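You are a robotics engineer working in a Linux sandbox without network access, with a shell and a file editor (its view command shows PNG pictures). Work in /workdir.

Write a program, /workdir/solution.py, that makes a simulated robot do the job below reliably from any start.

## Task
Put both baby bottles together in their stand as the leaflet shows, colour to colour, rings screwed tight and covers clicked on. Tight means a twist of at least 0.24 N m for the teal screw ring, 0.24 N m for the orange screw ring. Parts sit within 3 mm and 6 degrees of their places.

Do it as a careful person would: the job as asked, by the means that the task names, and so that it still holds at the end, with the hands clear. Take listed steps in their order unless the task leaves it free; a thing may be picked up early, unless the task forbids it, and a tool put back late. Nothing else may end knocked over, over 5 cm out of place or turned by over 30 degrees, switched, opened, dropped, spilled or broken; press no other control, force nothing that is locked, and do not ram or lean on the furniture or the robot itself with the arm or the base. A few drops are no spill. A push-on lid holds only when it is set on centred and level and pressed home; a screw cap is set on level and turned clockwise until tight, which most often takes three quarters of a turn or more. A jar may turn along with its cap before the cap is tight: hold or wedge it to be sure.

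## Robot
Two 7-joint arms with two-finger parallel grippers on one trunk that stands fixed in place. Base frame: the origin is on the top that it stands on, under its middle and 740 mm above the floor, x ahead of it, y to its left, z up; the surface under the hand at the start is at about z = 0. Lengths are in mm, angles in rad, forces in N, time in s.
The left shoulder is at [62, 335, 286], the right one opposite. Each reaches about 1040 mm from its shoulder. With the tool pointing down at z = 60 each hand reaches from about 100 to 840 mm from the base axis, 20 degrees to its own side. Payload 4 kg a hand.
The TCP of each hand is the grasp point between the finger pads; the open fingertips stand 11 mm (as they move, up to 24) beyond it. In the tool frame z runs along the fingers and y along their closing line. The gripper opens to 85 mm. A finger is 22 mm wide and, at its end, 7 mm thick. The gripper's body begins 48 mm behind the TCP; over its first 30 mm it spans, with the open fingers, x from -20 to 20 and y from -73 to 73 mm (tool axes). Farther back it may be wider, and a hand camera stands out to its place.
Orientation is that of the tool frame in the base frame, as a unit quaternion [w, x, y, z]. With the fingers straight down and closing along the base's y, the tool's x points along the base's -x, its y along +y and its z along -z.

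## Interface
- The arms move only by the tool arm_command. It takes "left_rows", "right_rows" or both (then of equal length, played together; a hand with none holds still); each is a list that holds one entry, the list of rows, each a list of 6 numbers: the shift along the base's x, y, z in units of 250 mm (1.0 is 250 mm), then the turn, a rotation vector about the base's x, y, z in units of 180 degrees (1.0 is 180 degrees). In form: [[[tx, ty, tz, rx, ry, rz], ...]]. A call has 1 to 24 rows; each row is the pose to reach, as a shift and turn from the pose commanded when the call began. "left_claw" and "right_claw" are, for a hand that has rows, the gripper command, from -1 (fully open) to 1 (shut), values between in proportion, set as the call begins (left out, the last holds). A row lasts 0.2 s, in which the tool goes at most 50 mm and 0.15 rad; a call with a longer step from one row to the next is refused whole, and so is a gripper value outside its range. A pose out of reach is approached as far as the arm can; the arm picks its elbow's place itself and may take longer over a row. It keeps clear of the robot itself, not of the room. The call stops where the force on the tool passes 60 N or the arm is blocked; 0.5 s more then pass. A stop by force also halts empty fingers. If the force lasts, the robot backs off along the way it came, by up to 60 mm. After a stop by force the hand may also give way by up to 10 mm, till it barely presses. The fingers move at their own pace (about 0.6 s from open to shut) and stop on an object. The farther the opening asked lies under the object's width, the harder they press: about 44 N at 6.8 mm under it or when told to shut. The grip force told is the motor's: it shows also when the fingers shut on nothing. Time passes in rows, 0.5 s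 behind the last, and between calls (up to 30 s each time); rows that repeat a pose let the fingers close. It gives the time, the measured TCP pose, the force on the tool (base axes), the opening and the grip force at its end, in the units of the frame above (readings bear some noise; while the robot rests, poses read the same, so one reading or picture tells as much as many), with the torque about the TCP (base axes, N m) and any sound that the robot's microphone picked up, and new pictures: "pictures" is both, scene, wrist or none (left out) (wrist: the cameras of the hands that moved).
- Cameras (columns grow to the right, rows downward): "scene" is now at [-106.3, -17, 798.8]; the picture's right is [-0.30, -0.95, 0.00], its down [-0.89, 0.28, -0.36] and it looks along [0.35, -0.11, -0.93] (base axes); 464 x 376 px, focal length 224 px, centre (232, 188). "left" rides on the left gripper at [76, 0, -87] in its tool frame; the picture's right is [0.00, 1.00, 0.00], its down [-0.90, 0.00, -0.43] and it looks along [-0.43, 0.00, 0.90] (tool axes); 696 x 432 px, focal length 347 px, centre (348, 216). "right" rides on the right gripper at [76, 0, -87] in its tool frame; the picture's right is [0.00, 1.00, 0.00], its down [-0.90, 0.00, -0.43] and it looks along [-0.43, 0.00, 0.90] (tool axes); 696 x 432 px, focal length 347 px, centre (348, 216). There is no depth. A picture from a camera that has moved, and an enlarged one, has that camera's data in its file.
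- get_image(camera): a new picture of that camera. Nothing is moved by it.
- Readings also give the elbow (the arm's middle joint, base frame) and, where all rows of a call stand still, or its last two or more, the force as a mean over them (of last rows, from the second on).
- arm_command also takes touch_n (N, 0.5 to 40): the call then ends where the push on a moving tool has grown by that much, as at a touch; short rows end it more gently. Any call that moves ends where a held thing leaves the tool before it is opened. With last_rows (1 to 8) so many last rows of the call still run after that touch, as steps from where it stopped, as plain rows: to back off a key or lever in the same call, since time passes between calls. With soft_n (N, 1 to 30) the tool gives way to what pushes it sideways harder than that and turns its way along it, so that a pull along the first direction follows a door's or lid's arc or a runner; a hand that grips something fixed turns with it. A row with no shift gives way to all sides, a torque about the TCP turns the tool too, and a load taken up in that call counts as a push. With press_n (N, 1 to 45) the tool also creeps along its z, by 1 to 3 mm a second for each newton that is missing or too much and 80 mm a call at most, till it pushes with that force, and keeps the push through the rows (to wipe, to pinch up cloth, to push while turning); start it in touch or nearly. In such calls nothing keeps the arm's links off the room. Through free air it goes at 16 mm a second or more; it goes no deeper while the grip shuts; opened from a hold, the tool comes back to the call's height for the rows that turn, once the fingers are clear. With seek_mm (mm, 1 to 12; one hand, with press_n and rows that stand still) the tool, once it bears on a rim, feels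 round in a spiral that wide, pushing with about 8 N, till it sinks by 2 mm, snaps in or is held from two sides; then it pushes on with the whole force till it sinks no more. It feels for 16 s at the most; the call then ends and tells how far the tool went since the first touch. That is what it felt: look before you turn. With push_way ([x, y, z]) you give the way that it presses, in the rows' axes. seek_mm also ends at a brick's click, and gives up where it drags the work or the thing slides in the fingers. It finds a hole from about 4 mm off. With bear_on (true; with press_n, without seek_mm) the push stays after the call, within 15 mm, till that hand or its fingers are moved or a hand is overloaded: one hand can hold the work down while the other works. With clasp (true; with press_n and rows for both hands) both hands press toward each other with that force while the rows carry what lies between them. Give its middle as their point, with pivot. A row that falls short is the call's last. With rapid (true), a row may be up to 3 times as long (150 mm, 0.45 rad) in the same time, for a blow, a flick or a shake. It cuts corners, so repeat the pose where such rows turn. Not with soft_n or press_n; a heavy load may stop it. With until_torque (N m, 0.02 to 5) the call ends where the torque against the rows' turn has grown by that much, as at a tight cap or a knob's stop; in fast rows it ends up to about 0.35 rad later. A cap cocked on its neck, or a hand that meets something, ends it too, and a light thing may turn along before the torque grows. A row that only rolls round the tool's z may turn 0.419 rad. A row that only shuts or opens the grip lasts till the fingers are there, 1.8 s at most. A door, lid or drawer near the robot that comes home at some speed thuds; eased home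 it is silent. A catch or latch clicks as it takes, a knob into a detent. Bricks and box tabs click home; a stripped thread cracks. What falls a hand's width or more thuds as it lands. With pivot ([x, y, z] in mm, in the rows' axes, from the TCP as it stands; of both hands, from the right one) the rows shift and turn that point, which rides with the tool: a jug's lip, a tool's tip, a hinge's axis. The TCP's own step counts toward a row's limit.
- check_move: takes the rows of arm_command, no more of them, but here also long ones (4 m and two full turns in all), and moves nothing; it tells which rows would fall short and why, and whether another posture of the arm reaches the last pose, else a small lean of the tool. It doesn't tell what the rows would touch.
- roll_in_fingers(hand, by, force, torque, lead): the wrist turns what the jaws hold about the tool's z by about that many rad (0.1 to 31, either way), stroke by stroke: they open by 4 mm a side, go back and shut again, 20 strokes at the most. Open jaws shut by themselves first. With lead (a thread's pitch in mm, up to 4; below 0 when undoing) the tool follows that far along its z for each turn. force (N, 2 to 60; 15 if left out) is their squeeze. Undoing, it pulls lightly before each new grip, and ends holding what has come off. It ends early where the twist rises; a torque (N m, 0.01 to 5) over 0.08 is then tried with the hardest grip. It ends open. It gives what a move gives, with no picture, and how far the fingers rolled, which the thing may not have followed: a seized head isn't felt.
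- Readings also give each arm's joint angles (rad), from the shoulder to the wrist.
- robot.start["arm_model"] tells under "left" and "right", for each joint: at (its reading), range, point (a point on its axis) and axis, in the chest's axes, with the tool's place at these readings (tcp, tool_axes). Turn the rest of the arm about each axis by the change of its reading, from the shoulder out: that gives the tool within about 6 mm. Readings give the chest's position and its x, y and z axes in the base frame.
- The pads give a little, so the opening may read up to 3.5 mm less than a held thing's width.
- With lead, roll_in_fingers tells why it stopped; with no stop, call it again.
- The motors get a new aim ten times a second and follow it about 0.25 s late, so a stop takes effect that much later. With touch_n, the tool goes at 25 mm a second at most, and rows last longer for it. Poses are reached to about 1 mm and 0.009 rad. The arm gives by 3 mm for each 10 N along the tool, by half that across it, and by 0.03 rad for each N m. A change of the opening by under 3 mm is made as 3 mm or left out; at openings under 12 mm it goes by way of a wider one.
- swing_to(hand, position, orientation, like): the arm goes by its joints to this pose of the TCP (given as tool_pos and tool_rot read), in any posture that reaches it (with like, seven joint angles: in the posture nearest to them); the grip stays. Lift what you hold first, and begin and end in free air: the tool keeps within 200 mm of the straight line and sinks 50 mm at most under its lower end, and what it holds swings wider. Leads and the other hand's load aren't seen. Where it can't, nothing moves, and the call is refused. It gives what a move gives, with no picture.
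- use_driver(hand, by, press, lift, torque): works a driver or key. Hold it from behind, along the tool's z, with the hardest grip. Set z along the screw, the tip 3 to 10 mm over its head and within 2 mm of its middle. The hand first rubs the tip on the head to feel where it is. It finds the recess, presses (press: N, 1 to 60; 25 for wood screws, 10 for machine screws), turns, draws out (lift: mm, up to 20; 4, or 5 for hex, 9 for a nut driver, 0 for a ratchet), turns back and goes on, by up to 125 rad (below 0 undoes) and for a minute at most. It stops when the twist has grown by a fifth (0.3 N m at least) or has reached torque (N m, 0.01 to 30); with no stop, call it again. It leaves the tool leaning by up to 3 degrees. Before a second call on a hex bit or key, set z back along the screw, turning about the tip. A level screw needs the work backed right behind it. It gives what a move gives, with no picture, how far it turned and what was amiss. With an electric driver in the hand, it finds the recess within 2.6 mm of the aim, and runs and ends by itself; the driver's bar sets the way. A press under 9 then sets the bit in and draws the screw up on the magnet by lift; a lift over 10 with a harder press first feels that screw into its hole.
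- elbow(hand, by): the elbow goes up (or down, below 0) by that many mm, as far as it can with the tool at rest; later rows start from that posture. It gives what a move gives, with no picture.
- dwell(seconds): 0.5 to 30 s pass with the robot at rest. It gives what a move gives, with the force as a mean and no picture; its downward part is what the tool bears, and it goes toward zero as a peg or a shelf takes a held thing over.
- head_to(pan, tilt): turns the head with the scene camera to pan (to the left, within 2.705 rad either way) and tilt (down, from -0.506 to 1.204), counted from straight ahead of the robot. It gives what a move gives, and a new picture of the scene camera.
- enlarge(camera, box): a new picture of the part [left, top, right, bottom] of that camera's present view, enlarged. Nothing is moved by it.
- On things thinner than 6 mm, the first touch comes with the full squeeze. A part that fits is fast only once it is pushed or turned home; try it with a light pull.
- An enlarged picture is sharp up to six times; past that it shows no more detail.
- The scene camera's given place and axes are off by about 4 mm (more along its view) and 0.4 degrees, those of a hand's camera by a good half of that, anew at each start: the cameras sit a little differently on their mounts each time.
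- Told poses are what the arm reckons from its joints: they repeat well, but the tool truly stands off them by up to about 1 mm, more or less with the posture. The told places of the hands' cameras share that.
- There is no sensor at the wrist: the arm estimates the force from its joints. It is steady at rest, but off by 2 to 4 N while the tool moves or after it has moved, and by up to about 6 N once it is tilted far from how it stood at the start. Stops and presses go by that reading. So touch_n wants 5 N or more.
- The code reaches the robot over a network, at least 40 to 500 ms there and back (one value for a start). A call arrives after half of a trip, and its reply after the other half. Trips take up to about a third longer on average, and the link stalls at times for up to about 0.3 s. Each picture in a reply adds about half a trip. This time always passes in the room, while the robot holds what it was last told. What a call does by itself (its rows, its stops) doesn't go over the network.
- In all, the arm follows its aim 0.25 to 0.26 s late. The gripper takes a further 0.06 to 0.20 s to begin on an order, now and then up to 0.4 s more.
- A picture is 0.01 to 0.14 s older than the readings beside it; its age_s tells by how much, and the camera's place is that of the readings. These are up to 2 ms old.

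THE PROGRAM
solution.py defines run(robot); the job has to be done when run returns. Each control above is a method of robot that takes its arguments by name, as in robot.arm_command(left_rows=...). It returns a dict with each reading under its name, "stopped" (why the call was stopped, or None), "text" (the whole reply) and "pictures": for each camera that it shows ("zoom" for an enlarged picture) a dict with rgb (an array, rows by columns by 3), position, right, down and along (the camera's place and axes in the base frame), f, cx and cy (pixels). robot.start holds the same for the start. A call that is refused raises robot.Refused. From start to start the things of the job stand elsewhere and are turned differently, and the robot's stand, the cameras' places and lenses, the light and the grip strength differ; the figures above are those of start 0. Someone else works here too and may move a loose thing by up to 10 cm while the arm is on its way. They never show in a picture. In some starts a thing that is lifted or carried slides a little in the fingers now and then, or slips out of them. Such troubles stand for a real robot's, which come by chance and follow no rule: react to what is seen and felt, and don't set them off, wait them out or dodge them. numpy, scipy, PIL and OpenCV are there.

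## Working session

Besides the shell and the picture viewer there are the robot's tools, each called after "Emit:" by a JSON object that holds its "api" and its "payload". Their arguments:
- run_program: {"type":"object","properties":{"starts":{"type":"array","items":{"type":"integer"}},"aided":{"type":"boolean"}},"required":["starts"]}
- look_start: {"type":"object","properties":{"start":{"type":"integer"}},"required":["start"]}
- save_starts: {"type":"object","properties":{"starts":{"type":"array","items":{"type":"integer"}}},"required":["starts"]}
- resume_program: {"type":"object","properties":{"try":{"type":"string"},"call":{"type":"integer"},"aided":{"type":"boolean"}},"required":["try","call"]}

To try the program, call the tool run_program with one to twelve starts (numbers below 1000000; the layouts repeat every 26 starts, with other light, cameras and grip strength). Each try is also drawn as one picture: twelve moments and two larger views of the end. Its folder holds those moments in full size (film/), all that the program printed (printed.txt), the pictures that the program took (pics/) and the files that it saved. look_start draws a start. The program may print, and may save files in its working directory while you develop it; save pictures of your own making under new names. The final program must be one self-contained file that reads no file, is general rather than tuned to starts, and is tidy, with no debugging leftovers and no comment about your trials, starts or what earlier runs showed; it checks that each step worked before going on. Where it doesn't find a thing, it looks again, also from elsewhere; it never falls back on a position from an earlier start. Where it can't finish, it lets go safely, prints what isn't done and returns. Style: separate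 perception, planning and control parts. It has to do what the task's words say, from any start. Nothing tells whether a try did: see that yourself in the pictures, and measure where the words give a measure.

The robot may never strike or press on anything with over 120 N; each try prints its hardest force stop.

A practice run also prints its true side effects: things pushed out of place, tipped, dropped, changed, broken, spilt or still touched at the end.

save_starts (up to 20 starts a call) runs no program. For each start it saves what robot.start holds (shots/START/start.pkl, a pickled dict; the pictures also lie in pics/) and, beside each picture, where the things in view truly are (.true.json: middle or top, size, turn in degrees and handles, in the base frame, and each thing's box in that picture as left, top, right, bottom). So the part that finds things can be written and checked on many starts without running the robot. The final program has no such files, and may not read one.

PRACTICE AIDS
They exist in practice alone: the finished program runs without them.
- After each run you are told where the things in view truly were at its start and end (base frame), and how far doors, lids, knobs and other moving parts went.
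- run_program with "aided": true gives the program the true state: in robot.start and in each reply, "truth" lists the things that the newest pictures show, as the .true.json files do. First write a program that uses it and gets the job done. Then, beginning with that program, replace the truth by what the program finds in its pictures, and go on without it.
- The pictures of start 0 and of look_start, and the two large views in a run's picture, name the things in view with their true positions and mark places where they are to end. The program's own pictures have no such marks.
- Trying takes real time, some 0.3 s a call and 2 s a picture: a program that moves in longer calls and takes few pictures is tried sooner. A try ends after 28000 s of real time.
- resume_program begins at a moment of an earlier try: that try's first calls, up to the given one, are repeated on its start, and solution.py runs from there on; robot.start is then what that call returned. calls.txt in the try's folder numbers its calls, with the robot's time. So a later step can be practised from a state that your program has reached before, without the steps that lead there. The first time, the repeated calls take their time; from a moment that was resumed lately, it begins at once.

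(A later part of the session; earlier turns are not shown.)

```bash
cd /workdir; cat src/f_job.py; cat dev/debug.py dev/inject.py dev/lib.py
```

```text
# ======================================================================================================================
# The job
# ======================================================================================================================

TIGHT = 0.24  # N m
ATTEMPTS = 6


def aimed(tool, hold, goal):
    """The tool pose, turned as little as need be, that brings a held part's origin and axis to those of the goal."""
    rot = rot_between((tool @ hold)[:3, 2], goal[:3, 2]) @ tool[:3, :3]
    return frame(goal[:3, 3] - rot @ hold[:3, 3], rot)


class Job:
    def __init__(self, robot):
        self.link, self.world = Link(robot), World()
        self.eyes = Eyes(self.world)
        arms = {side: ArmModel(model, robot.start["chest position"]) for side, model in robot.start["arm_model"].items()}
        self.hands = {side: Hand(self.link, side, arm) for side, arm in arms.items()}
        self.planner = Planner(arms, self.world, lambda side: self.hands[side].joints)

    def run(self):
        if self.attempt(self.survey):
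            self.assemble()
        for holder in self.world.all("holder"):
            self.attempt(self.slide_home, holder)
        for hand in self.hands.values():
            self.recover(hand)
            self.attempt(self.park, hand)
        left = [f"the {kind} of the {well} bottle" for kind, well in self.world.open_steps()]
        print("Not done: " + ", ".join(left) if left else "Both bottles are put together.")

    def report(self, text):
        print(f"{self.link.readings['clock']:.0f} s: {text}")

    def attempt(self, action, *arguments):
        try:
            action(*arguments)
            return True
        except Exception as trouble:
            if not isinstance(trouble, Trouble): DEBUG('CRASH', __import__('traceback').format_exc())
            self.report(trouble)
            return False

    def assemble(self):
        tried = []
        while (steps := self.world.open_steps()) and tried.count(steps[0]) < ATTEMPTS:
            tried.append(steps[0])
            if not self.attempt(self.step, *steps[0]):
                self.world.upset = True
                for hand in self.hands.values():
                    self.recover(hand)

    def step(self, kind, well):
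        self.search()
        part = next((thing for thing in self.world.mounted(well) if thing.kind == kind), None)
        if not part or not self.seated(part):
            part = self.bring(kind, well, part)
        if kind == "ring":
            if part.pose[2, 3] > RING_TIGHT + 2:
                self.screw(part)
            self.tighten(part)
        if kind == "cover":
            self.click(part)
        part.done = True
        self.report(f"the {kind} of the {well} bottle is in place")

    # ---- Looking

    def robot_pieces(self, hands=True):
        return MAST_PIECES + [piece for hand in self.hands.values() for piece in hand.arm.pieces(hand.joints)[:None if hands else -4]]

    def look(self, hand):
        """A view from a hand's camera, in which the hand's load is measured anew."""
        view = self.eyes.hand_view(self.link.picture(hand.side), self.robot_pieces(False), hand.side, hand.pose, hand.width)
        if hand.load:
            hand.load.pose = hand.pose @ hand.hold
            if not hand.grips or not self.eyes.in_hand(view, hand.load, hand.pose, hand.width):
                raise Trouble(f"the {hand.load} has slipped in or out of the {hand.side} hand")
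            hand.hold = np.linalg.inv(hand.pose) @ hand.load.pose
        return view

    def overview(self):
        """Goes over the table with the head's camera. Gives the things that it shows."""
        for hand in self.hands.values():
            self.park(hand)
        view = View(self.link.picture("scene"), self.robot_pieces())
        if not self.world.all("stand"):
            self.eyes.room(view)
        tiles = [self.link.picture("scene", window) for window in windows(view, self.world.table)]
        return self.eyes.review(View(mosaic(tiles), view.robot))

    def look_at(self, place):
        lookout = self.planner.lookout(place)
        if lookout:
            self.go(self.hands[lookout[0]], lookout[1])
            self.eyes.review(self.look(self.hands[lookout[0]]))

    def look_round(self, places):
        for place in places:
            if self.world.missing():
                self.attempt(self.look_at, place)

    def sweep(self):
        """Goes over the table with the hands' cameras for as long as anything is missing."""
        places = apply(self.world.table.pose, box((-450, -150, 150, 450), (-260, 0, 260), (0,)))
        for thing in self.world.missing()[:1]:
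            self.look_round(sorted(places, key=lambda place: np.linalg.norm(place - thing.middle())))
        if self.world.missing():
            raise Trouble("not found: " + ", ".join(map(str, self.world.missing())))

    def survey(self):
        self.eyes.room(View(self.link.readings["pictures"]["scene"], self.robot_pieces()))
        self.overview()
        self.sweep()
        for hand in self.hands.values():
            any(self.attempt(self.calibrate, hand, *option) for option in self.planner.roll_overs(hand.side))
        self.search()
        self.look_at(self.world.all("stand")[0].middle())

    def calibrate(self, hand, thing, postures):
        views, tools = [], []
        for q in postures:
            self.go(hand, q)
            views.append(self.look(hand))
            tools.append(hand.pose)
        self.eyes.review(views[0])
        if not self.eyes.calibrate(hand.side, thing, views, tools):
            raise Trouble(f"the {hand.side} camera's views of the {thing} do not agree")

    def search(self):
        """Finds again what is missing. What the head's camera finds is checked from close by."""
        self.look_round([thing.middle() for thing in self.world.missing()])
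        sought = self.world.missing()
        if sought:
            glimpsed = [thing for thing in self.overview() if thing in sought]
            for thing in glimpsed:
                self.world.lose(thing)
            self.look_round([thing.middle() for thing in glimpsed])
            self.sweep()

    def check_stand(self, hand, well):
        """Measures a well and what it holds from where a hand is."""
        if not self.eyes.on_stand(self.look(hand), well):
            raise Trouble(f"the stand or the top of its {well} bottle is not where it was")

    # ---- Moving about

    def travel(self, hand, q):
        space = self.planner.space(hand.side)
        way = space.path(hand.joints, q, hand.balls(), self.planner.rng)
        if not way:
            raise Trouble(f"no free path for the {hand.side} arm")
        for posture in way:
            hand.swing(posture)

    def park(self, hand):
        rest = self.planner.rest(hand.side)
        if np.abs(hand.joints - rest).max() > 0.15:
            self.travel(hand, rest)

    def go(self, hand, q):
        """Travels to a posture once the other arm is out of the way."""
        self.park(self.hands[self.planner.other(hand.side)])
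        self.travel(hand, q)

    def clear_way(self, hand, goal, close):
        """Whether the tool can go straight to the goal."""
        space = self.planner.space(hand.side, close=close)
        return np.isfinite(space.track(hand.joints[None], hand.pose[None], goal[None], hand_balls(hand.width))[1][0])

    def withdraw(self, hand):
        """Takes a hand and its load out from among the things, straight up or back along its fingers."""
        balls = hand.balls()
        rise = min(130, 170 - (apply(hand.pose, balls[:, :3])[:, 2] - balls[:, 3]).min())
        goals = np.array([moved(hand.pose, rise * Z), moved(hand.pose, 0.75 * rise * Z), moved(hand.pose, rise / 2 * Z),
                          backed(hand.pose, 60), moved(hand.pose, rise / 4 * Z)])
        q, miss = hand.arm.follow(np.tile(hand.joints, (len(goals), 1)), goals, 8)
        clear = self.planner.space(hand.side, close=self.world.things).spare(q, hand_balls(hand.width)) > 0
        if rise > 20:
            hand.glide(goals[np.argmax(2 * ((miss < 2) & (hand.arm.room(q) > 0.03)) + clear)], step=15)

    def recover(self, hand):
        """Frees a hand after trouble: what it still holds goes back on the table."""
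        for _ in range(3):
            if hand.load and hand.grips:
                self.attempt(self.withdraw, hand)
                self.attempt(self.put_down, hand)
        if hand.load and hand.grips:
            self.attempt(hand.glide, moved(hand.pose, -hand.pose[2, 3] * Z), 10, 6)
        if hand.load or hand.width < 60:
            if hand.load:
                hand.load.pose = hand.pose @ hand.hold
                self.world.lose(hand.load)
            hand.load = None
            self.attempt(hand.grip, min(85, hand.width + 16))
        self.attempt(self.withdraw, hand)

    # ---- Taking and setting down

    def bring(self, kind, well, part=None):
        """Mounts a part, by way of a handier place on the table if no one grasp will do."""
        for _ in range(6):
            self.search()
            candidates = [part] if part and part.well else self.world.loose(kind, well)
            grasps = [(self.planner.direct(thing, well), thing) for thing in candidates]
            direct = sorted((pair for pair in grasps if pair[0]), key=lambda pair: pair[0].cost)
            grasp, thing = direct[0] if direct else (self.planner.relay(candidates[0], well), candidates[0])
            if not grasp and not self.planner.failed:
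                grasp, thing = self.planner.make_room(thing, well) or (None, thing)
            if not grasp:
                self.planner.failed.clear()
                self.look_at(thing.middle())
                raise Trouble(f"no way to take the {thing}")
            hand = self.hands[grasp.side]
            if self.take(hand, thing, grasp):
                if direct and self.mount(hand, well):
                    return thing
                self.put_down(hand, well)
        raise Trouble(f"the {kind} has not reached its place yet")

    def take(self, hand, part, grasp):
        """Grips and lifts a part. Gives False, with nothing touched, if it is not as the grasp was planned for."""
        planned = part.pose @ grasp.tool
        self.planner.failed.add(grasp.key)
        hand.grip(grasp.opening)
        self.go(hand, grasp.posture)
        for stand_off in (HOVER / 2, 0):
            view = self.look(hand)
            seen = part in self.eyes.review(view) or (part.well and self.eyes.set_on(view, part))
            tool = part.pose @ grasp.tool
            elsewhere = np.abs(tool - planned)[:3, :3].max() > 0.3 or distance(tool, planned) > (30 if stand_off else 8)
            if seen and elsewhere:
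                self.planner.failed.discard(grasp.key)
            if not seen or elsewhere or not self.clear_way(hand, tool, [part] + self.world.mounted(part.well or "")):
                DEBUG('take off', part, seen, elsewhere)
                hand.glide(backed(hand.pose, 0 if stand_off else HOVER / 2))
                return False
            planned = tool
            if hand.glide(backed(tool, stand_off), step=20 if stand_off else 5, touch=None if stand_off else 9):
                raise Trouble(f"the hand met something on its way to the {part}")
        hand.settle(tool)
        if grasp.shove is not None:
            part.home = part.pose[:3, 3]
            hand.grip(grasp.squeeze)
            hand.glide(moved(tool, grasp.shove), step=4, touch=9)
            hand.grip(grasp.opening)
            part.pose, part.doubt = moved(part.pose, (hand.pose - tool)[:3, 3] * (1, 1, 0)), UNKNOWN
            hand.glide(backed(hand.pose, HOVER), step=15)
            self.eyes.review(self.look(hand))
            return False
        hand.grip(grasp.squeeze)
        if not hand.grips:
            raise Trouble(f"the fingers missed the {part}")
        hand.load, hand.hold, part.well = part, grasp.hold, None
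        self.world.things.remove(part)
        self.planner.failed.discard(grasp.key)
        hand.glide(moved(hand.pose, grasp.lift * Z), step=15)
        self.look(hand)
        return True

    def mount(self, hand, well):
        """Sets the held part on its bottle. Gives False, still holding it, if it cannot be done with this hold."""
        part, entry = hand.load, FITTINGS[hand.load.kind].entry

        def aim(height):
            """The tool pose that holds the part so high over its seat, or no lower than where it is let go."""
            seat = self.world.seat(part.kind, well)
            lowest = distance(release_pose(seat, part.kind, hand.hold), seat)
            return aimed(hand.pose, hand.hold, moved(seat, max(height, lowest) * Z))

        for _ in range(3):
            tools, costs, looks = self.planner.mountings(hand.side, part, hand.hold, well)
            if not len(tools):
                return False
            best = np.argmin(costs + self.planner.effort(hand.side, looks))
            self.go(hand, looks[best])
            self.check_stand(hand, well)
            if distance(aim(0), tools[best]) < 25 and self.clear_way(hand, aim(entry + 12), self.world.mounted(well)):
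                break
        else:
            return False
        if not any(self.lower(hand, well, aim) for _ in range(2)):
            return False
        self.let_go(hand)
        part.pose, part.well, part.doubt = self.world.seat(part.kind, well), well, 1.5**2 * np.eye(2)
        hand.glide(moved(hand.pose, 35 * Z), step=15)
        if not self.eyes.set_on(self.look(hand), part):
            self.world.lose(part)
        hand.glide(moved(hand.pose, 25 * Z), step=20)
        if not self.seated(part):
            raise Trouble(f"the {part} does not sit right")
        return True

    def lower(self, hand, well, aim):
        """Lowers the held part onto its seat, with looks on the way. Where it is blocked, lifts it and gives False."""
        part, fit = hand.load, FITTINGS[hand.load.kind]

        def sinks():
            hand.glide(moved(aim(0), -0.7 * Z), step=5 if part.kind == "vent" else 3, touch=6)
            DEBUG('lower', part, (hand.pose - aim(0))[:3, 3].round(1), hand.reading('ft_force'), hand.width, hand.reading('grip_force'))
            return hand.pose[2, 3] < aim(0)[2, 3] + 4

        for height in (fit.entry + 12, min(fit.entry + 6, 24))[:1 if part.kind == "vent" else 2]:
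            if hand.glide(aim(height), step=15 if height > fit.entry else 5, touch=9 if height < fit.entry else None):
                break
            self.check_stand(hand, well)
            hand.settle(aim(height))
        else:
            if sinks():
                return True
            if part.kind in SOFT and hand.pose[2, 3] < aim(14)[2, 3]:
                hand.grip(fit.width - 0.6)  # squeezed out of round, it jams
                if sinks():
                    return True
                hand.grip(fit.squeeze)
        hand.glide(moved(hand.pose, (aim(fit.entry + 12) - hand.pose)[2, 3] * Z), step=10)
< truncated lines 319-341 >
...ef slide_home(self, thing):
        grasp = thing.home is not None and self.planner.slide(thing, thing.home - thing.pose[:3, 3])
        if grasp:
            self.take(self.hands[grasp.side], thing, grasp)

    def let_go(self, hand):
        hand.load.pose = hand.pose @ hand.hold
        hand.grip(max(hand.width, FITTINGS[hand.load.kind].width) + 14)
        self.world.things.append(hand.load)
        hand.load = None

    def seated(self, part):
        """Whether a part, as last seen, sits on what lies under it."""
        if not part.well:
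            return False
        under = [thing for thing in self.world.mounted(part.well) if ORDER.index(thing.kind) < ORDER.index(part.kind)]
        centre = under[-1].pose[:3, 3] if under else self.world.well_place(part.well)
        height = part.pose[2, 3] - FITTINGS[part.kind].seat
        return np.linalg.norm((part.middle() - centre)[:2]) < 4 and tilt_of(part.pose) < 0.12 and -8 < height < 4

    # ---- Screwing and clicking

    def come_over(self, part, height, width, opening, leans=(0,)):
        """Brings a hand straight above a mounted part. Gives the hand and its pose with the fingertips at the height."""
        for _ in range(3):
            options = self.planner.from_above(part, height, width, opening, leans)[:30]
            if not options:
                break
            if part.kind == "ring":
                rolls = [sum(self.planner.free_roll(side, q, part.well)) for side, _, q in options]
                options = [option for option, roll in zip(options, rolls) if roll > 0.8 * max(rolls)]
            side, tool, q = options[0]
            hand, before = self.hands[side], part.pose
            hand.grip(max(opening, 64))
            self.go(hand, q)
            self.check_stand(hand, part.well)
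            if distance(part.pose, before) < 15:
                return hand, moved(tool, (part.pose - before)[:3, 3])
        raise Trouble(f"no hand can come over the {part}")

    def roll(self, hand, angle, place):
        """Turns an open hand clockwise about the vertical, and brings it upright to the place."""
        heading = np.arctan2(-hand.pose[1, 0], -hand.pose[0, 0])
        for share in np.linspace(0, 1, int(abs(angle) / 2.8) + 2)[1:]:
            hand.glide(frame(place) @ turn(Z, heading - share * angle) @ DOWN)

    def screw(self, ring):
        """Runs a ring down its thread, stroke by stroke, with the fingertips pressing on its ledge."""
        hand, tool = self.come_over(ring, RING_LEDGE, 48.4, 64)
        if hand.glide(moved(tool, 4 * Z), step=5, touch=9):
            raise Trouble("the hand met something on its way to the ring")
        place, tight = tool[:3, 3], tool[2, 3] + RING_TIGHT - ring.pose[2, 3]
        record = [(0.0, place[2])]  # the angle turned and the tool's height

        def home():
            turned, height = record[-1]
            earlier = [before for angle, before in record[1:] if angle < turned - 1.6]
            return turned > 18 or (earlier and earlier[-1] - height < 0.5 and height < tight + 1.5)

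        while not home():
            back, forth = self.planner.free_roll(hand.side, hand.joints, ring.well)
            if back + forth < 0.5:
                raise Trouble("no room to turn the ring")
            self.roll(hand, -back, place + 4 * Z)
            self.roll(hand, 0, place + 1.5 * Z)
            hand.grip(0)
            if not 44 < hand.width < 56:
                raise Trouble("the fingers missed the ring")
            stopped, count = hand.press(10), int(back + forth) + 1
            for _ in range(count):
                if not stopped and not home():
                    stopped = hand.screw((back + forth) / count, 10 if record[-1][0] < 2.5 else 20, place)
                    record.append((record[-1][0] + (back + forth) / count, hand.pose[2, 3]))
            place = np.r_[place[:2], hand.pose[2, 3]]
            hand.grip(62)
            hand.ease_off(20)
            DEBUG('stroke', np.round(record[-7:], 1).tolist(), round(tight, 1))
            if stopped:
                raise Trouble(stopped)
        self.withdraw(hand)
        ring.pose = frame([*ring.pose[:2, 3], RING_TIGHT + max(0, place[2] - tight)])
        if ring.pose[2, 3] > RING_TIGHT + 2:
            raise Trouble(f"the {ring} has not run down its thread")

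    @contextmanager
    def around(self, reach, thing):
        """Has a hand stand open round a mounted thing, and takes it out again afterwards."""
        hand, before = self.hands[reach.side], thing.pose[:3, 3]
        hand.grip(70)
        self.travel(hand, reach.outside)
        self.check_stand(hand, thing.well)
        if np.linalg.norm(thing.pose[:3, 3] - before) > 10:
            raise Trouble("the stand has been moved")
        far, near, tool = moved(np.array(reach.poses), (thing.pose[:3, 3] - before) * (1, 1, 0))
        try:
            hand.glide(near, step=20)
            if hand.glide(tool, step=5, touch=9):
                raise Trouble(f"the hand met something on its way to the {thing}")
            hand.settle(tool)
            yield hand
        finally:
            hand.grip(70)
            hand.glide(near, step=15)
            hand.glide(far)
            self.park(hand)

    def tighten(self, ring):
        """Twists a ring while the other hand holds the bottle and measures the twist."""
        bottle = self.world.mounted(ring.well)[0]
        reaches = self.planner.twisting(bottle, ring)
        if not reaches:
            raise Trouble(f"no way to hold the {bottle} and twist its ring")
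        self.park(self.hands[reaches[1].side])
        with self.around(reaches[0], bottle) as holder:
            holder.grip(30)
            with self.around(reaches[1], ring) as turner:
                start, idle = turner.pose, holder.torque(8)
                for stroke in range(6):
                    turner.grip(0)
                    if not (holder.grips and turner.grips):
                        raise Trouble(f"the hands missed the {bottle} or its ring")
                    for _ in range(4):
                        if turner.twist(SWEEP / 4, ring.pose[:3, 3]) or holder.torque(3) - idle > 2.2 * TIGHT:
                            break
                        DEBUG('   step', Rotation.from_matrix(turner.pose[:3, :3] @ start[:3, :3].T).as_rotvec().round(3), (turner.pose - start)[:3, 3].round(1), round(-holder.reading('torque')[2] - idle, 2), holder.width, turner.width)
                    twist = holder.torque(8) - idle
                    DEBUG('twist', round(twist, 2), round(idle, 2), holder.reading('torque'), turner.reading('torque'), holder.reading('grip_force'), turner.reading('grip_force'), holder.width, turner.width)
                    if twist > (1.7 if stroke < 3 else 1.4) * TIGHT:
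                        return self.report(f"the {ring} took a twist of {twist:.2f} N m")
                    turner.grip(66)
                    turner.settle(start)
        ring.pose = moved(ring.pose, 3 * Z)
        raise Trouble(f"the {ring} took only {twist:.2f} N m")

    def click(self, cover):
        """Presses a cover home with the shut fingers."""
        hand, tool = self.come_over(cover, 47, 0, 0, (0, 0.25, 0.5))
        hand.grip(0)
        hand.glide(moved(tool, 10 * Z), step=20)
        hand.glide(moved(tool, -5 * Z), step=3, touch=6)
        hand.press(25, rows=8)
        top = cover.pose[2, 3] + 47 + (hand.pose - tool)[2, 3]
        hand.ease_off(25)
        self.withdraw(hand)
        DEBUG('click', top, self.link.heard)
        if top > FITTINGS["cover"].seat + 47 + 1.5:
            cover.pose = frame([*cover.pose[:2, 3], top - 47])
            raise Trouble(f"the {cover} has not clicked home")


def run(robot):
    Job(robot).run()
import pickle,inspect
_print=print
def print(*a):
    with open("log.txt","a") as f: _print(*a,file=f)
    if str(a[0]).startswith(("Not done","Both")): _print(str(a[0])[:70])
LOG=[];SEEN=[];JOB=None;NV=[0]
def DEBUG(*a): print('  [%.0f]'%JOB.link.readings['clock'],*a)
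def _flush():
    if SEEN: print('     v%d'%(NV[0]-1),' | '.join(str(x).replace('np.float64','').replace('np.float32','').replace('np.True_','T').replace('np.False_','F').replace("'",'').replace(', ',',').replace('None,','').replace('(','').replace(')','') for x in SEEN if not(isinstance(x,tuple) and len(x)==5 and x[3]<0.2))); SEEN.clear()
    for t,m,u,c,me in LOG:
        if me>0.5 and NV[0]>1: print('     cand',t,t.middle()[:2].round(),u,'%.2f %.2f c%.1f m%.2f'%(m.score,m.shown,c,me))
    LOG.clear()
def _save(pic,**k):
    _flush()
    d={a:b for a,b in pic.items() if a!='rgb'}; d['png']=cv2.imencode('.png',pic['rgb'])[1]; d.update(k); d['truth']=JOB.link.readings.get('truth')
    d['things']=[(t.kind,t.colour,t.well,t.pose) for t in JOB.world.things]; d['lost']=[(t.kind,t.colour,t.well,t.pose) for t in JOB.world.lost]
    d['clock']=JOB.link.readings['clock']; d['Q']={s:h.joints for s,h in JOB.hands.items()}; d['table']=JOB.world.table and JOB.world.table.pose; d['upset']=JOB.world.upset
    pickle.dump(d,open('view%03d.pkl'%NV[0],'wb')); NV[0]+=1
_look,_mosaic,_init,_report=Job.look,mosaic,Job.__init__,Job.report
def look(self,hand):
    real=self.link.picture; st=inspect.stack(); where=st[1].function if st[1].function not in('check_stand','attempt') else st[2].function
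    def picture(cam):
        p=real(cam); _save(p,side=hand.side,tool=hand.pose,width=hand.width,load=hand.load and (hand.load.kind,hand.load.colour),hold=hand.hold,where=where,corr=self.eyes.corrections[hand.side]); SEEN.append('%s:%s@%.0f'%(where,hand.side[0],self.link.readings['clock'])); return p
    self.link.picture=picture
    try: return _look(self,hand)
    finally: self.link.picture=real
def mosaic(tiles):
    m=_mosaic(tiles); _save(m,where='mosaic'); return m
def init(self,robot):
    global JOB; JOB=self; _init(self,robot); pickle.dump({k:v for k,v in robot.start.items() if k!='pictures'},open('start.pkl','wb'))
def report(self,text): _flush(); _report(self,text)
Job.look,Job.__init__,Job.report=look,init,report
# fault injection (dev only): drops some parts on their way
INJ={}
_travel,_init2=Job.travel,Job.__init__
def init2(self,robot):
    _init2(self,robot); rng=INJ['rng']=np.random.default_rng(int(robot.start['pictures']['scene']['rgb'].sum())+SEED)
    INJ['plan']={k:int(rng.integers(2)) for k in rng.choice(KINDS,min(NDROP,len(KINDS)),replace=False)}; INJ['seen']={}
    print('INJECT plan',{str(k):v for k,v in INJ['plan'].items()})
def travel(self,hand,q):
    part=hand.load; rng=INJ['rng']
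    if part and part.kind in INJ['plan'] and inspect.stack()[2].function=='mount':
        s=INJ['seen'].setdefault(part.kind,[])
        if part not in s: s.append(part)
        if s.index(part)==INJ['plan'][part.kind]:
            del INJ['plan'][part.kind]
            space=self.planner.space(hand.side); way=[hand.joints]+space.path(hand.joints,q,hand.balls(),self.planner.rng)
            u=rng.choice([0,rng.random(),rng.random(),rng.uniform(0.7,0.999)])*(len(way)-1); i=int(u)
            for p in way[1:i+1]+([way[i]+(u-i)*(way[i+1]-way[i])] if u>i+0.05 else []): hand.swing(p)
            for _ in range(60):
                a=rng.random()*6.28; ax=np.array([np.cos(a),np.sin(a),0]); tilt=rng.choice([0.2,rng.uniform(0,1.0)]); b=rng.random()*6.28; sh=rng.uniform(0,50)*np.array([np.cos(b),np.sin(b),0])
                g=[frame(hand.pose[:3,3]+k*sh,rot_about(ax,t)@hand.pose[:3,:3]) for k,t in((0,tilt/2),(0,tilt),(1,tilt+0.2))]
                qq=hand.joints; ok=True
                for x in g:
                    qq,m=hand.arm.follow(qq,x[None],8); ok=ok and m[0]<1.5 and space.spare(qq,hand.balls())[0]>8 and hand.arm.room(qq)[0]>0.1
                if ok: break
            else: tilt,sh,g=0,ORIGIN,None
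            w=hand.width
            if g: hand.glide(g[1])
            print('INJECT drop',part,'at',hand.pose[:3,3].round(),'tilt %.1f'%tilt_of(hand.pose@hand.hold),'[%.0f]'%self.link.readings['clock'])
            sc=np.array([[1/3],[2/3],[1],[1]])
            self.link.call('arm_command',**{hand.side+'_rows':[np.c_[sc*sh/250,sc*(0.2 if g else 0)*ax/np.pi].tolist()],hand.side+'_claw':float(1-min(85,w+(45 if part.kind in('vent','teat') else 25))/42.5)})
            hand.grip(FITTINGS[part.kind].squeeze)
            raise Trouble(f"the {part} slipped out of the {hand.side} hand")
    return _travel(self,hand,q)
Job.travel,Job.__init__=travel,init2
import sys,glob,pickle,time,numpy as np
sys.path.insert(0,'/workdir/dev')
for f in sorted(glob.glob('/workdir/src/[abcd]_*.py')): exec(compile(open(f).read(),f,'exec'))
exec(open('/workdir/dev/aid.py').read())
np.set_printoptions(precision=2,suppress=True,linewidth=200)
LOG=[];SEEN=[]
def DEBUG(*a): print(*a)
def load(run,n):
    d=pickle.load(open(f'/workdir/runs/{run}/view{int(n):03d}.pkl','rb')); d['rgb']=cv2.imdecode(d['png'],1); d['run']=run; d['n']=n; return d
_ST={}
def arms_of(run):
    if run not in _ST:
        st=pickle.load(open(f'/workdir/runs/{run}/start.pkl','rb')); _ST[run]={s:ArmModel(st['arm_model'][s],st['chest position']) for s in('left','right')}
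    return _ST[run]
def state(d):
    """world, eyes, view, held thing as they were when the picture was taken"""
    w=World(); w.things=[Thing(k,p,c,wl) for k,c,wl,p in d['things']]; w.lost=[Thing(k,p,c,wl) for k,c,wl,p in d['lost']]
    w.table=d['table'] is not None and Thing('table',d['table']); w.upset=d['upset']; e=Eyes(w); A=arms_of(d['run'])
    lf=w.all('leaflet')
    if lf:
        facing=lf[0].pose[:3,0]+lf[0].pose[:3,1]
        w.edges=[(n,w.table.pose[:3,3]@n+l/2,n@facing>0) for a,l in zip(w.table.pose[:3,:2].T,TABLE) for n in(a,-a)]
    if 'side' not in d: return w,e,View(d,MAST_PIECES+[p for s in A for p in A[s].pieces(d['Q'][s])]),None
    e.corrections[d['side']]=d['corr']
    v=e.hand_view(d,MAST_PIECES+[p for s in A for p in A[s].pieces(d['Q'][s])[:-4]],d['side'],d['tool'],d['width'])
    return w,e,v,d['load'] and Thing(d['load'][0],d['tool']@d['hold'],d['load'][1])
def tile(d,v,ts,label='',size=110,out=390,gain=1.3,at=None):
    c=v.project((ts[0].middle() if at is None else np.array(at,float))[None])[0]; k=out/(2*size); M=np.array([[k,0,-(c[0]-size)*k],[0,k,-(c[1]-size)*k]])
    im=cv2.warpAffine(np.clip(d['rgb'][...,::-1]*float(gain),0,255).astype(np.uint8),M,(out,out),flags=cv2.INTER_CUBIC)
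    for t,col in zip(ts,[(0,255,0),(0,0,255),(255,255,0),(255,0,255)]*5):
        for p in (v.project(Outline(v,t).points)+0.5)@M[:,:2].T+M[:,2]-0.5: cv2.circle(im,(int(round(p[0]*4)),int(round(p[1]*4))),3,col,-1,shift=2)
    cv2.putText(im,label,(3,14),0,0.5,(0,255,255),1); return im
def sheet(ims,cols=4):
    ims=list(ims)
    while len(ims)%cols: ims.append(np.zeros_like(ims[0]))
    cv2.imwrite('/workdir/view/v.png',np.vstack([np.hstack(ims[i:i+cols]) for i in range(0,len(ims),cols)]))
def count(run): return len(glob.glob(f'/workdir/runs/{run}/view*.pkl'))
def runs(pat): return sorted(r.split('/')[-1] for r in glob.glob('/workdir/runs/'+pat))
```

```bash
cd /workdir; sed -n 316,344p src/f_job.py; cat dev/sum.sh dev/log.sh dev/build.sh dev/build_inj.sh; ls runs | tail -30; sh dev/build.sh
```

```text
                    return True
                hand.grip(fit.squeeze)
        hand.glide(moved(hand.pose, (aim(fit.entry + 12) - hand.pose)[2, 3] * Z), step=10)
        return False

    def put_down(self, hand, well=None):
        part = hand.load
        found = self.planner.set_down(hand.side, part, hand.hold, well) or self.planner.set_down(hand.side, part, hand.hold)
        if not found:
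            raise Trouble(f"no place to set the {part} down")
        tool, posture = found
        goal = tool @ hand.hold
        self.go(hand, posture)
        self.eyes.review(self.look(hand))
        tool = aimed(hand.pose, hand.hold, goal)
        hand.glide(moved(tool, 42 * Z))
        if not self.clear_way(hand, moved(tool, 3 * Z), []):
            raise Trouble(f"the place for the {part} is not clear")
        hand.glide(tool, step=5, touch=6)
        self.let_go(hand)
        part.pose, part.doubt = resting(part.kind, part.pose), UNKNOWN
        hand.glide(moved(hand.pose, 42 * Z), step=15)
        hand.glide(backed(hand.pose, HOVER))
        self.eyes.review(self.look(hand))

    def slide_home(self, thing):
        grasp = thing.home is not None and self.planner.slide(thing, thing.home - thing.pose[:3, 3])
        if grasp:
            self.take(self.hands[grasp.side], thing, grasp)
# usage: sum.sh BATCH : troubles of each run
for d in /workdir/runs/$1_*; do echo "== ${d##*/} $(grep -c 'is in place' $d/log.txt) steps, $(tail -1 $d/calls.txt | cut -d' ' -f2) s, twist $(grep -o 'twist of [0-9.]*' $d/log.txt | cut -c10- | tr '\n' ' ') $(tail -1 $d/log.txt | cut -c1-30)"; grep -E "^[0-9]+ s:|CRASH|Error|INJECT" $d/log.txt | grep -v -E "is in place|took a twist" | cut -c1-${2:-110} | head -${3:-8}; done
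# usage: log.sh RUN [pattern] [width]: compact log
grep -v "cand " /workdir/runs/$1/log.txt | grep -E "${2:-^[0-9]|^  \[|^[A-Z]}" | sed 's/np.float64//g' | cut -c1-${3:-220}
cd /workdir; cat src/[a-f]_*.py dev/debug.py > solution.py; python -m pyflakes solution.py 2>/dev/null; python -c "import solution"
# usage: build_inj.sh SEED NDROP "kinds"
cd /workdir; (cat src/[a-f]_*.py dev/debug.py; echo "SEED,NDROP,KINDS=$1,$2,'$3'.split()"; cat dev/inject.py) > solution.py; python3 -m py_compile solution.py
029_start116
029_start124
029_start125
030_start104
030_start110
030_start124
031_start104
031_start105
031_start106
031_start107
031_start108
031_start109
031_start110
031_start111
031_start113
031_start115
031_start124
031_start125
032_start113
032_start114
032_start117
032_start118
032_start119
032_start120
032_start121
032_start122
032_start123
032_start126
032_start127
032_start128
```

```bash
cd /workdir; grep -H -E "slipped|left the tool" runs/02[4-9]_*/log.txt runs/031_*/log.txt runs/02[4-9]_*/printed.txt 2>/dev/null | cut -c1-150 | head -40; cat dev/aid.py; cat dev/follow.py dev/crops.py
```

```text
runs/029_start106/log.txt:276 s: the vent slipped out of the right hand
runs/029_start113/log.txt:295 s: the vent slipped out of the right hand
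runs/031_start108/log.txt:350 s: the teat slipped out of the right hand
runs/031_start124/log.txt:163 s: the vent slipped out of the left hand
runs/031_start125/log.txt:281 s: the teat slipped out of the left hand
runs/024_start20/printed.txt:62 s: the orange bottle slipped out of the left hand
runs/024_start8/printed.txt:28 s: the teal bottle slipped out of the right hand
runs/027_start3/printed.txt:111 s: the orange bottle slipped out of the right hand
runs/028_start10/printed.txt:137 s: the orange bottle slipped out of the right hand
runs/028_start10/printed.txt:166 s: the vent slipped out of the right hand
runs/028_start3/printed.txt:544 s: the orange ring slipped out of the right hand
def thing_of(t):
    n=t['name']; c=np.array(t['centre'],float); yaw=np.radians(t['yaw']); tl=np.radians(t['tilt'])
    kind=[k for s,k in (('leaflet','leaflet'),('stand','stand'),('holder','holder'),('vent','vent'),('teat','teat'),('ring','ring'),('cover','cover'),('star','bottle')) if s in n][0]
    colour='teal' if 'teal' in n else 'orange' if 'orange' in n else None
    H={'leaflet':265,'stand':34,'holder':66,'vent':106,'teat':35.7,'ring':20.4,'cover':47,'bottle':106.3}[kind]
    if kind in('leaflet','stand'): return Thing(kind,frame(c*(1,1,0),rot_about(Z,yaw)))
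    ax=Z
    if kind=='vent' and t['tilt']>60: ax=np.array([np.sin(tl)*np.sin(yaw),-np.sin(tl)*np.cos(yaw),np.cos(tl)])
    p=c-ax*H/2
    if abs(p[2])<1.2 and t['tilt']<2: p[2]=0
    return Thing(kind,along(p,ax),colour)
# follow.py RUN kind [colour] [t0] [t1]: truth vs belief of a kind, when they change
from lib import *
run,kind=sys.argv[1:3]; col=sys.argv[3] if len(sys.argv)>3 and sys.argv[3]!='-' else None
t0=float(sys.argv[4]) if len(sys.argv)>4 else 0; t1=float(sys.argv[5]) if len(sys.argv)>5 else 1e9
key={'bottle':'star'}.get(kind,kind); H={'vent':106,'teat':35.7,'ring':20.4,'cover':47,'bottle':106.3,'stand':34}[kind]; last=None
for i in range(count(run)):
    d=pickle.load(open(f'/workdir/runs/{run}/view{i:03d}.pkl','rb'))
    if not t0<=d['clock']<=t1: continue
    T=[t for t in d['truth'] or [] if key in t['name'] and (not col or col in t['name']) and (col or t['centre'][2]<60 or d.get('load'))]
    B=[(p,'') for k,c,w,p in d['things'] if k==kind and (not col or c==col) and (col or not w)]
    if d.get('load') and d['load'][0]==kind: B.append((d['tool']@d['hold'],'H w%.0f'%d['width']))
    f=lambda v:'(%.0f,%.0f,%.0f)'%tuple(v)
    s=' '.join(f(t['centre'])+'t%.0f'%t['tilt'] for t in T)+' | '+' '.join(f(p[:3,3]+p[:3,2]*H/2)+'t%.0f'%np.degrees(tilt_of(p))+h for p,h in B)
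    if s!=last: print(i,'%.0f'%d['clock'],d['where'][:8],d.get('side','')[:1],s)
    last=s
# crops.py run:view:key[:colour] ... : crop round the true thing
from lib import *
ims=[]
for a in sys.argv[1:]:
    r,n,key,*col=a.split(':'); r=r if '_' in r else '032_start'+r; d=load(r,n); w,e,v,h=state(d)
    T=[t for t in d['truth'] if key in t['name'] and (not col or col[0] in t['name'])]
    T=sorted(T,key=lambda t:(-t['tilt'],t['centre'][2]))[0]; c=np.array(T['centre'])
    size=v.f*({'star':85,'vent':80}.get(key,50))/v.depth(c[None])[0]
    ims.append(tile(d,v,[],f"{r[-3:]}:{n} t{T['tilt']:.0f} z{c[2]:.0f}",size=size,out=300,at=c))
sheet(ims,5)
```

```bash
cd /workdir; sh dev/sum.sh 032 100 14 | cut -c1-130
```

```text
== 032_start113 7 steps, 1308.2 s, twist 0.45  Not done: the teat of the oran
INJECT plan {'teat': 0, 'cover': 0, 'ring': 1}
INJECT drop teat at [695.  83. 158.] tilt 0.2 [268]
271 s: the teat slipped out of the right hand
357 s: the teat has slipped in or out of the left hand
393 s: the teat slipped out of the right hand
423 s: the teat slipped out of the left hand
450 s: the teat slipped out of the left hand
INJECT drop orange ring at [532.  18. 215.] tilt 0.3 [753]
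756 s: the orange ring slipped out of the right hand
927 s: the orange ring has slipped in or out of the right hand
932 s: the orange ring has slipped in or out of the right hand
936 s: the orange ring has slipped in or out of the right hand
939 s: the orange ring has slipped in or out of the right hand
1036 s: the orange ring has slipped in or out of the right hand
== 032_start114 10 steps, 1408.8 s, twist 0.77 0.45  Both bottles are put together.
INJECT plan {'ring': 1, 'teat': 0, 'vent': 1}
INJECT drop vent at [462.   2. 174.] tilt 1.2 [219]
223 s: the vent slipped out of the right hand
INJECT drop teat at [ 650. -131.  186.] tilt 0.2 [316]
321 s: the teat slipped out of the right hand
388 s: the fingers missed the teat
496 s: the teal ring slipped out of the right hand
INJECT drop orange ring at [ 746. -159.  180.] tilt 0.2 [738]
743 s: the orange ring slipped out of the right hand
910 s: the ring has not reached its place yet
1066 s: the ring has not reached its place yet
== 032_start117 8 steps, 1388.8 s, twist 0.76  Not done: the ring of the oran
INJECT plan {'ring': 1, 'vent': 0, 'cover': 1}
INJECT drop vent at [318.  64. 218.] tilt 1.0 [155]
159 s: the vent slipped out of the right hand
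296 s: the teat slipped out of the left hand
INJECT drop orange ring at [579. 179. 217.] tilt 0.2 [563]
567 s: the orange ring slipped out of the left hand
873 s: the ring has not reached its place yet
1092 s: the orange ring slipped out of the left hand
1164 s: the orange ring has slipped in or out of the left hand
1168 s: the orange ring has slipped in or out of the left hand
1246 s: the orange ring has slipped in or out of the left hand
1249 s: the orange ring has slipped in or out of the left hand
1336 s: the stand or the top of its orange bottle is not where it was
== 032_start118 1 steps, 296.3 s, twist  Not done: the bottle of the or
INJECT plan {'vent': 0, 'teat': 0, 'bottle': 1}
INJECT drop orange bottle at [ 578. -143.  242.] tilt 0.2 [120]
123 s: the orange bottle slipped out of the right hand
160 s: the hand met something on its way to the orange bottle
239 s: the bottle has not reached its place yet
264 s: the fingers missed the orange bottle
271 s: no way to take the orange bottle
286 s: the fingers missed the orange bottle
== 032_start119 6 steps, 1176.5 s, twist  Not done: the ring of the teal
INJECT plan {'ring': 1, 'teat': 0, 'vent': 1}
INJECT drop vent at [338.  91. 172.] tilt 0.8 [274]
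279 s: the vent slipped out of the left hand
INJECT drop teat at [182. 122. 230.] tilt 0.2 [372]
376 s: the teat slipped out of the right hand
454 s: the teat has not reached its place yet
528 s: the teat has not reached its place yet
812 s: no room to turn the ring
876 s: the fingers missed the ring
957 s: no room to turn the ring
1020 s: the fingers missed the ring
1102 s: no room to turn the ring
1165 s: the fingers missed the ring
== 032_start120 10 steps, 2113.7 s, twist 0.48 0.50  Both bottles are put together.
INJECT plan {'bottle': 1, 'vent': 1, 'cover': 0}
INJECT drop orange bottle at [435. -52. 234.] tilt 0.2 [139]
143 s: the orange bottle slipped out of the right hand
INJECT drop vent at [164. -68. 172.] tilt 1.3 [285]
289 s: the vent slipped out of the right hand
963 s: the teal ring took only -0.23 N m
1607 s: the orange ring took only -0.03 N m
INJECT drop teal cover at [535. -72. 208.] tilt 0.2 [1816]
1821 s: the teal cover slipped out of the right hand
== 032_start121 9 steps, 1290.9 s, twist 0.63 0.54  Not done: the cover of the ora
INJECT plan {'bottle': 0, 'cover': 1, 'teat': 1}
93 s: the teal bottle slipped out of the right hand
124 s: the teal bottle slipped out of the left hand
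INJECT drop teat at [ 210. -192.  131.] tilt 0.1 [437]
440 s: the teat slipped out of the left hand
INJECT drop orange cover at [685.  54. 135.] tilt 0.2 [1052]
1057 s: the orange cover slipped out of the right hand
1111 s: the fingers missed the orange cover
1137 s: no way to take the orange cover
1209 s: the orange cover slipped out of the left hand
1252 s: the orange cover slipped out of the left hand
1280 s: the fingers missed the orange cover
== 032_start122 7 steps, 1178.8 s, twist 0.52  Not done: the ring of the oran
INJECT plan {'bottle': 0, 'teat': 0, 'ring': 1}
80 s: the teal bottle slipped out of the right hand
INJECT drop teal bottle at [ 564. -116.  233.] tilt 0.8 [105]
108 s: the teal bottle slipped out of the right hand
INJECT drop teat at [ 608. -121.  213.] tilt 0.2 [309]
312 s: the teat slipped out of the right hand
INJECT drop orange ring at [ 584. -113.  235.] tilt 0.0 [645]
648 s: the orange ring slipped out of the right hand
753 s: the ring has not reached its place yet
935 s: the ring has not reached its place yet
967 s: no way to take the orange ring
1039 s: no way to take the orange ring
1171 s: the ring has not reached its place yet
== 032_start123 1 steps, 640.2 s, twist  Not done: the bottle of the or
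INJECT plan {'cover': 1, 'bottle': 1, 'vent': 0}
INJECT drop orange bottle at [553.  64. 301.] tilt 0.1 [127]
131 s: the orange bottle slipped out of the left hand
224 s: the orange bottle has slipped in or out of the right hand
336 s: the fingers missed the orange bottle
429 s: the bottle has not reached its place yet
583 s: the bottle has not reached its place yet
630 s: the orange bottle has slipped in or out of the left hand
== 032_start126 5 steps, 505.4 s, twist  Not done: the teat of the oran
INJECT plan {'ring': 0, 'bottle': 0, 'teat': 1}
INJECT drop teal bottle at [520.  10. 231.] tilt 0.2 [106]
110 s: the teal bottle slipped out of the left hand
INJECT drop teat at [919. -36. 138.] tilt 0.5 [426]
431 s: the teat slipped out of the right hand
443 s: no way to take the teat
453 s: no way to take the teat
461 s: no way to take the teat
467 s: no way to take the teat
473 s: no way to take the teat
== 032_start127 7 steps, 1757.6 s, twist 0.41  Not done: the ring of the oran
INJECT plan {'teat': 0, 'ring': 1, 'vent': 1}
104 s: the left camera's views of the orange ring do not agree
161 s: the right camera's views of the orange ring do not agree
264 s: the left hand fell short by 28 mm
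265 s: the left hand fell short by 53 mm
474 s: the vent slipped out of the right hand
INJECT drop vent at [331. -62. 241.] tilt 0.2 [517]
521 s: the vent slipped out of the left hand
INJECT drop teat at [ 159. -155.  137.] tilt 0.3 [614]
618 s: the teat slipped out of the left hand
INJECT drop orange ring at [ 468. -203.  132.] tilt 0.2 [1139]
1144 s: the orange ring slipped out of the left hand
1274 s: no place to set the orange ring down
1274 s: no place to set the orange ring down
== 032_start128 6 steps, 1074.1 s, twist  Not done: the ring of the teal
INJECT plan {'vent': 1, 'teat': 0, 'ring': 0}
INJECT drop vent at [109.  92. 171.] tilt 1.4 [216]
220 s: the vent slipped out of the right hand
333 s: the vent does not sit right
INJECT drop teat at [527. 126. 230.] tilt 0.2 [477]
482 s: the teat slipped out of the left hand
INJECT drop teal ring at [589. -39. 132.] tilt 0.7 [608]
611 s: the teal ring slipped out of the right hand
662 s: no place to set the teal ring down
664 s: no place to set the teal ring down
664 s: no place to set the teal ring down
664 s: no place to set the teal ring down
696 s: no way to take the teal ring
838 s: the ring has not reached its place yet
```

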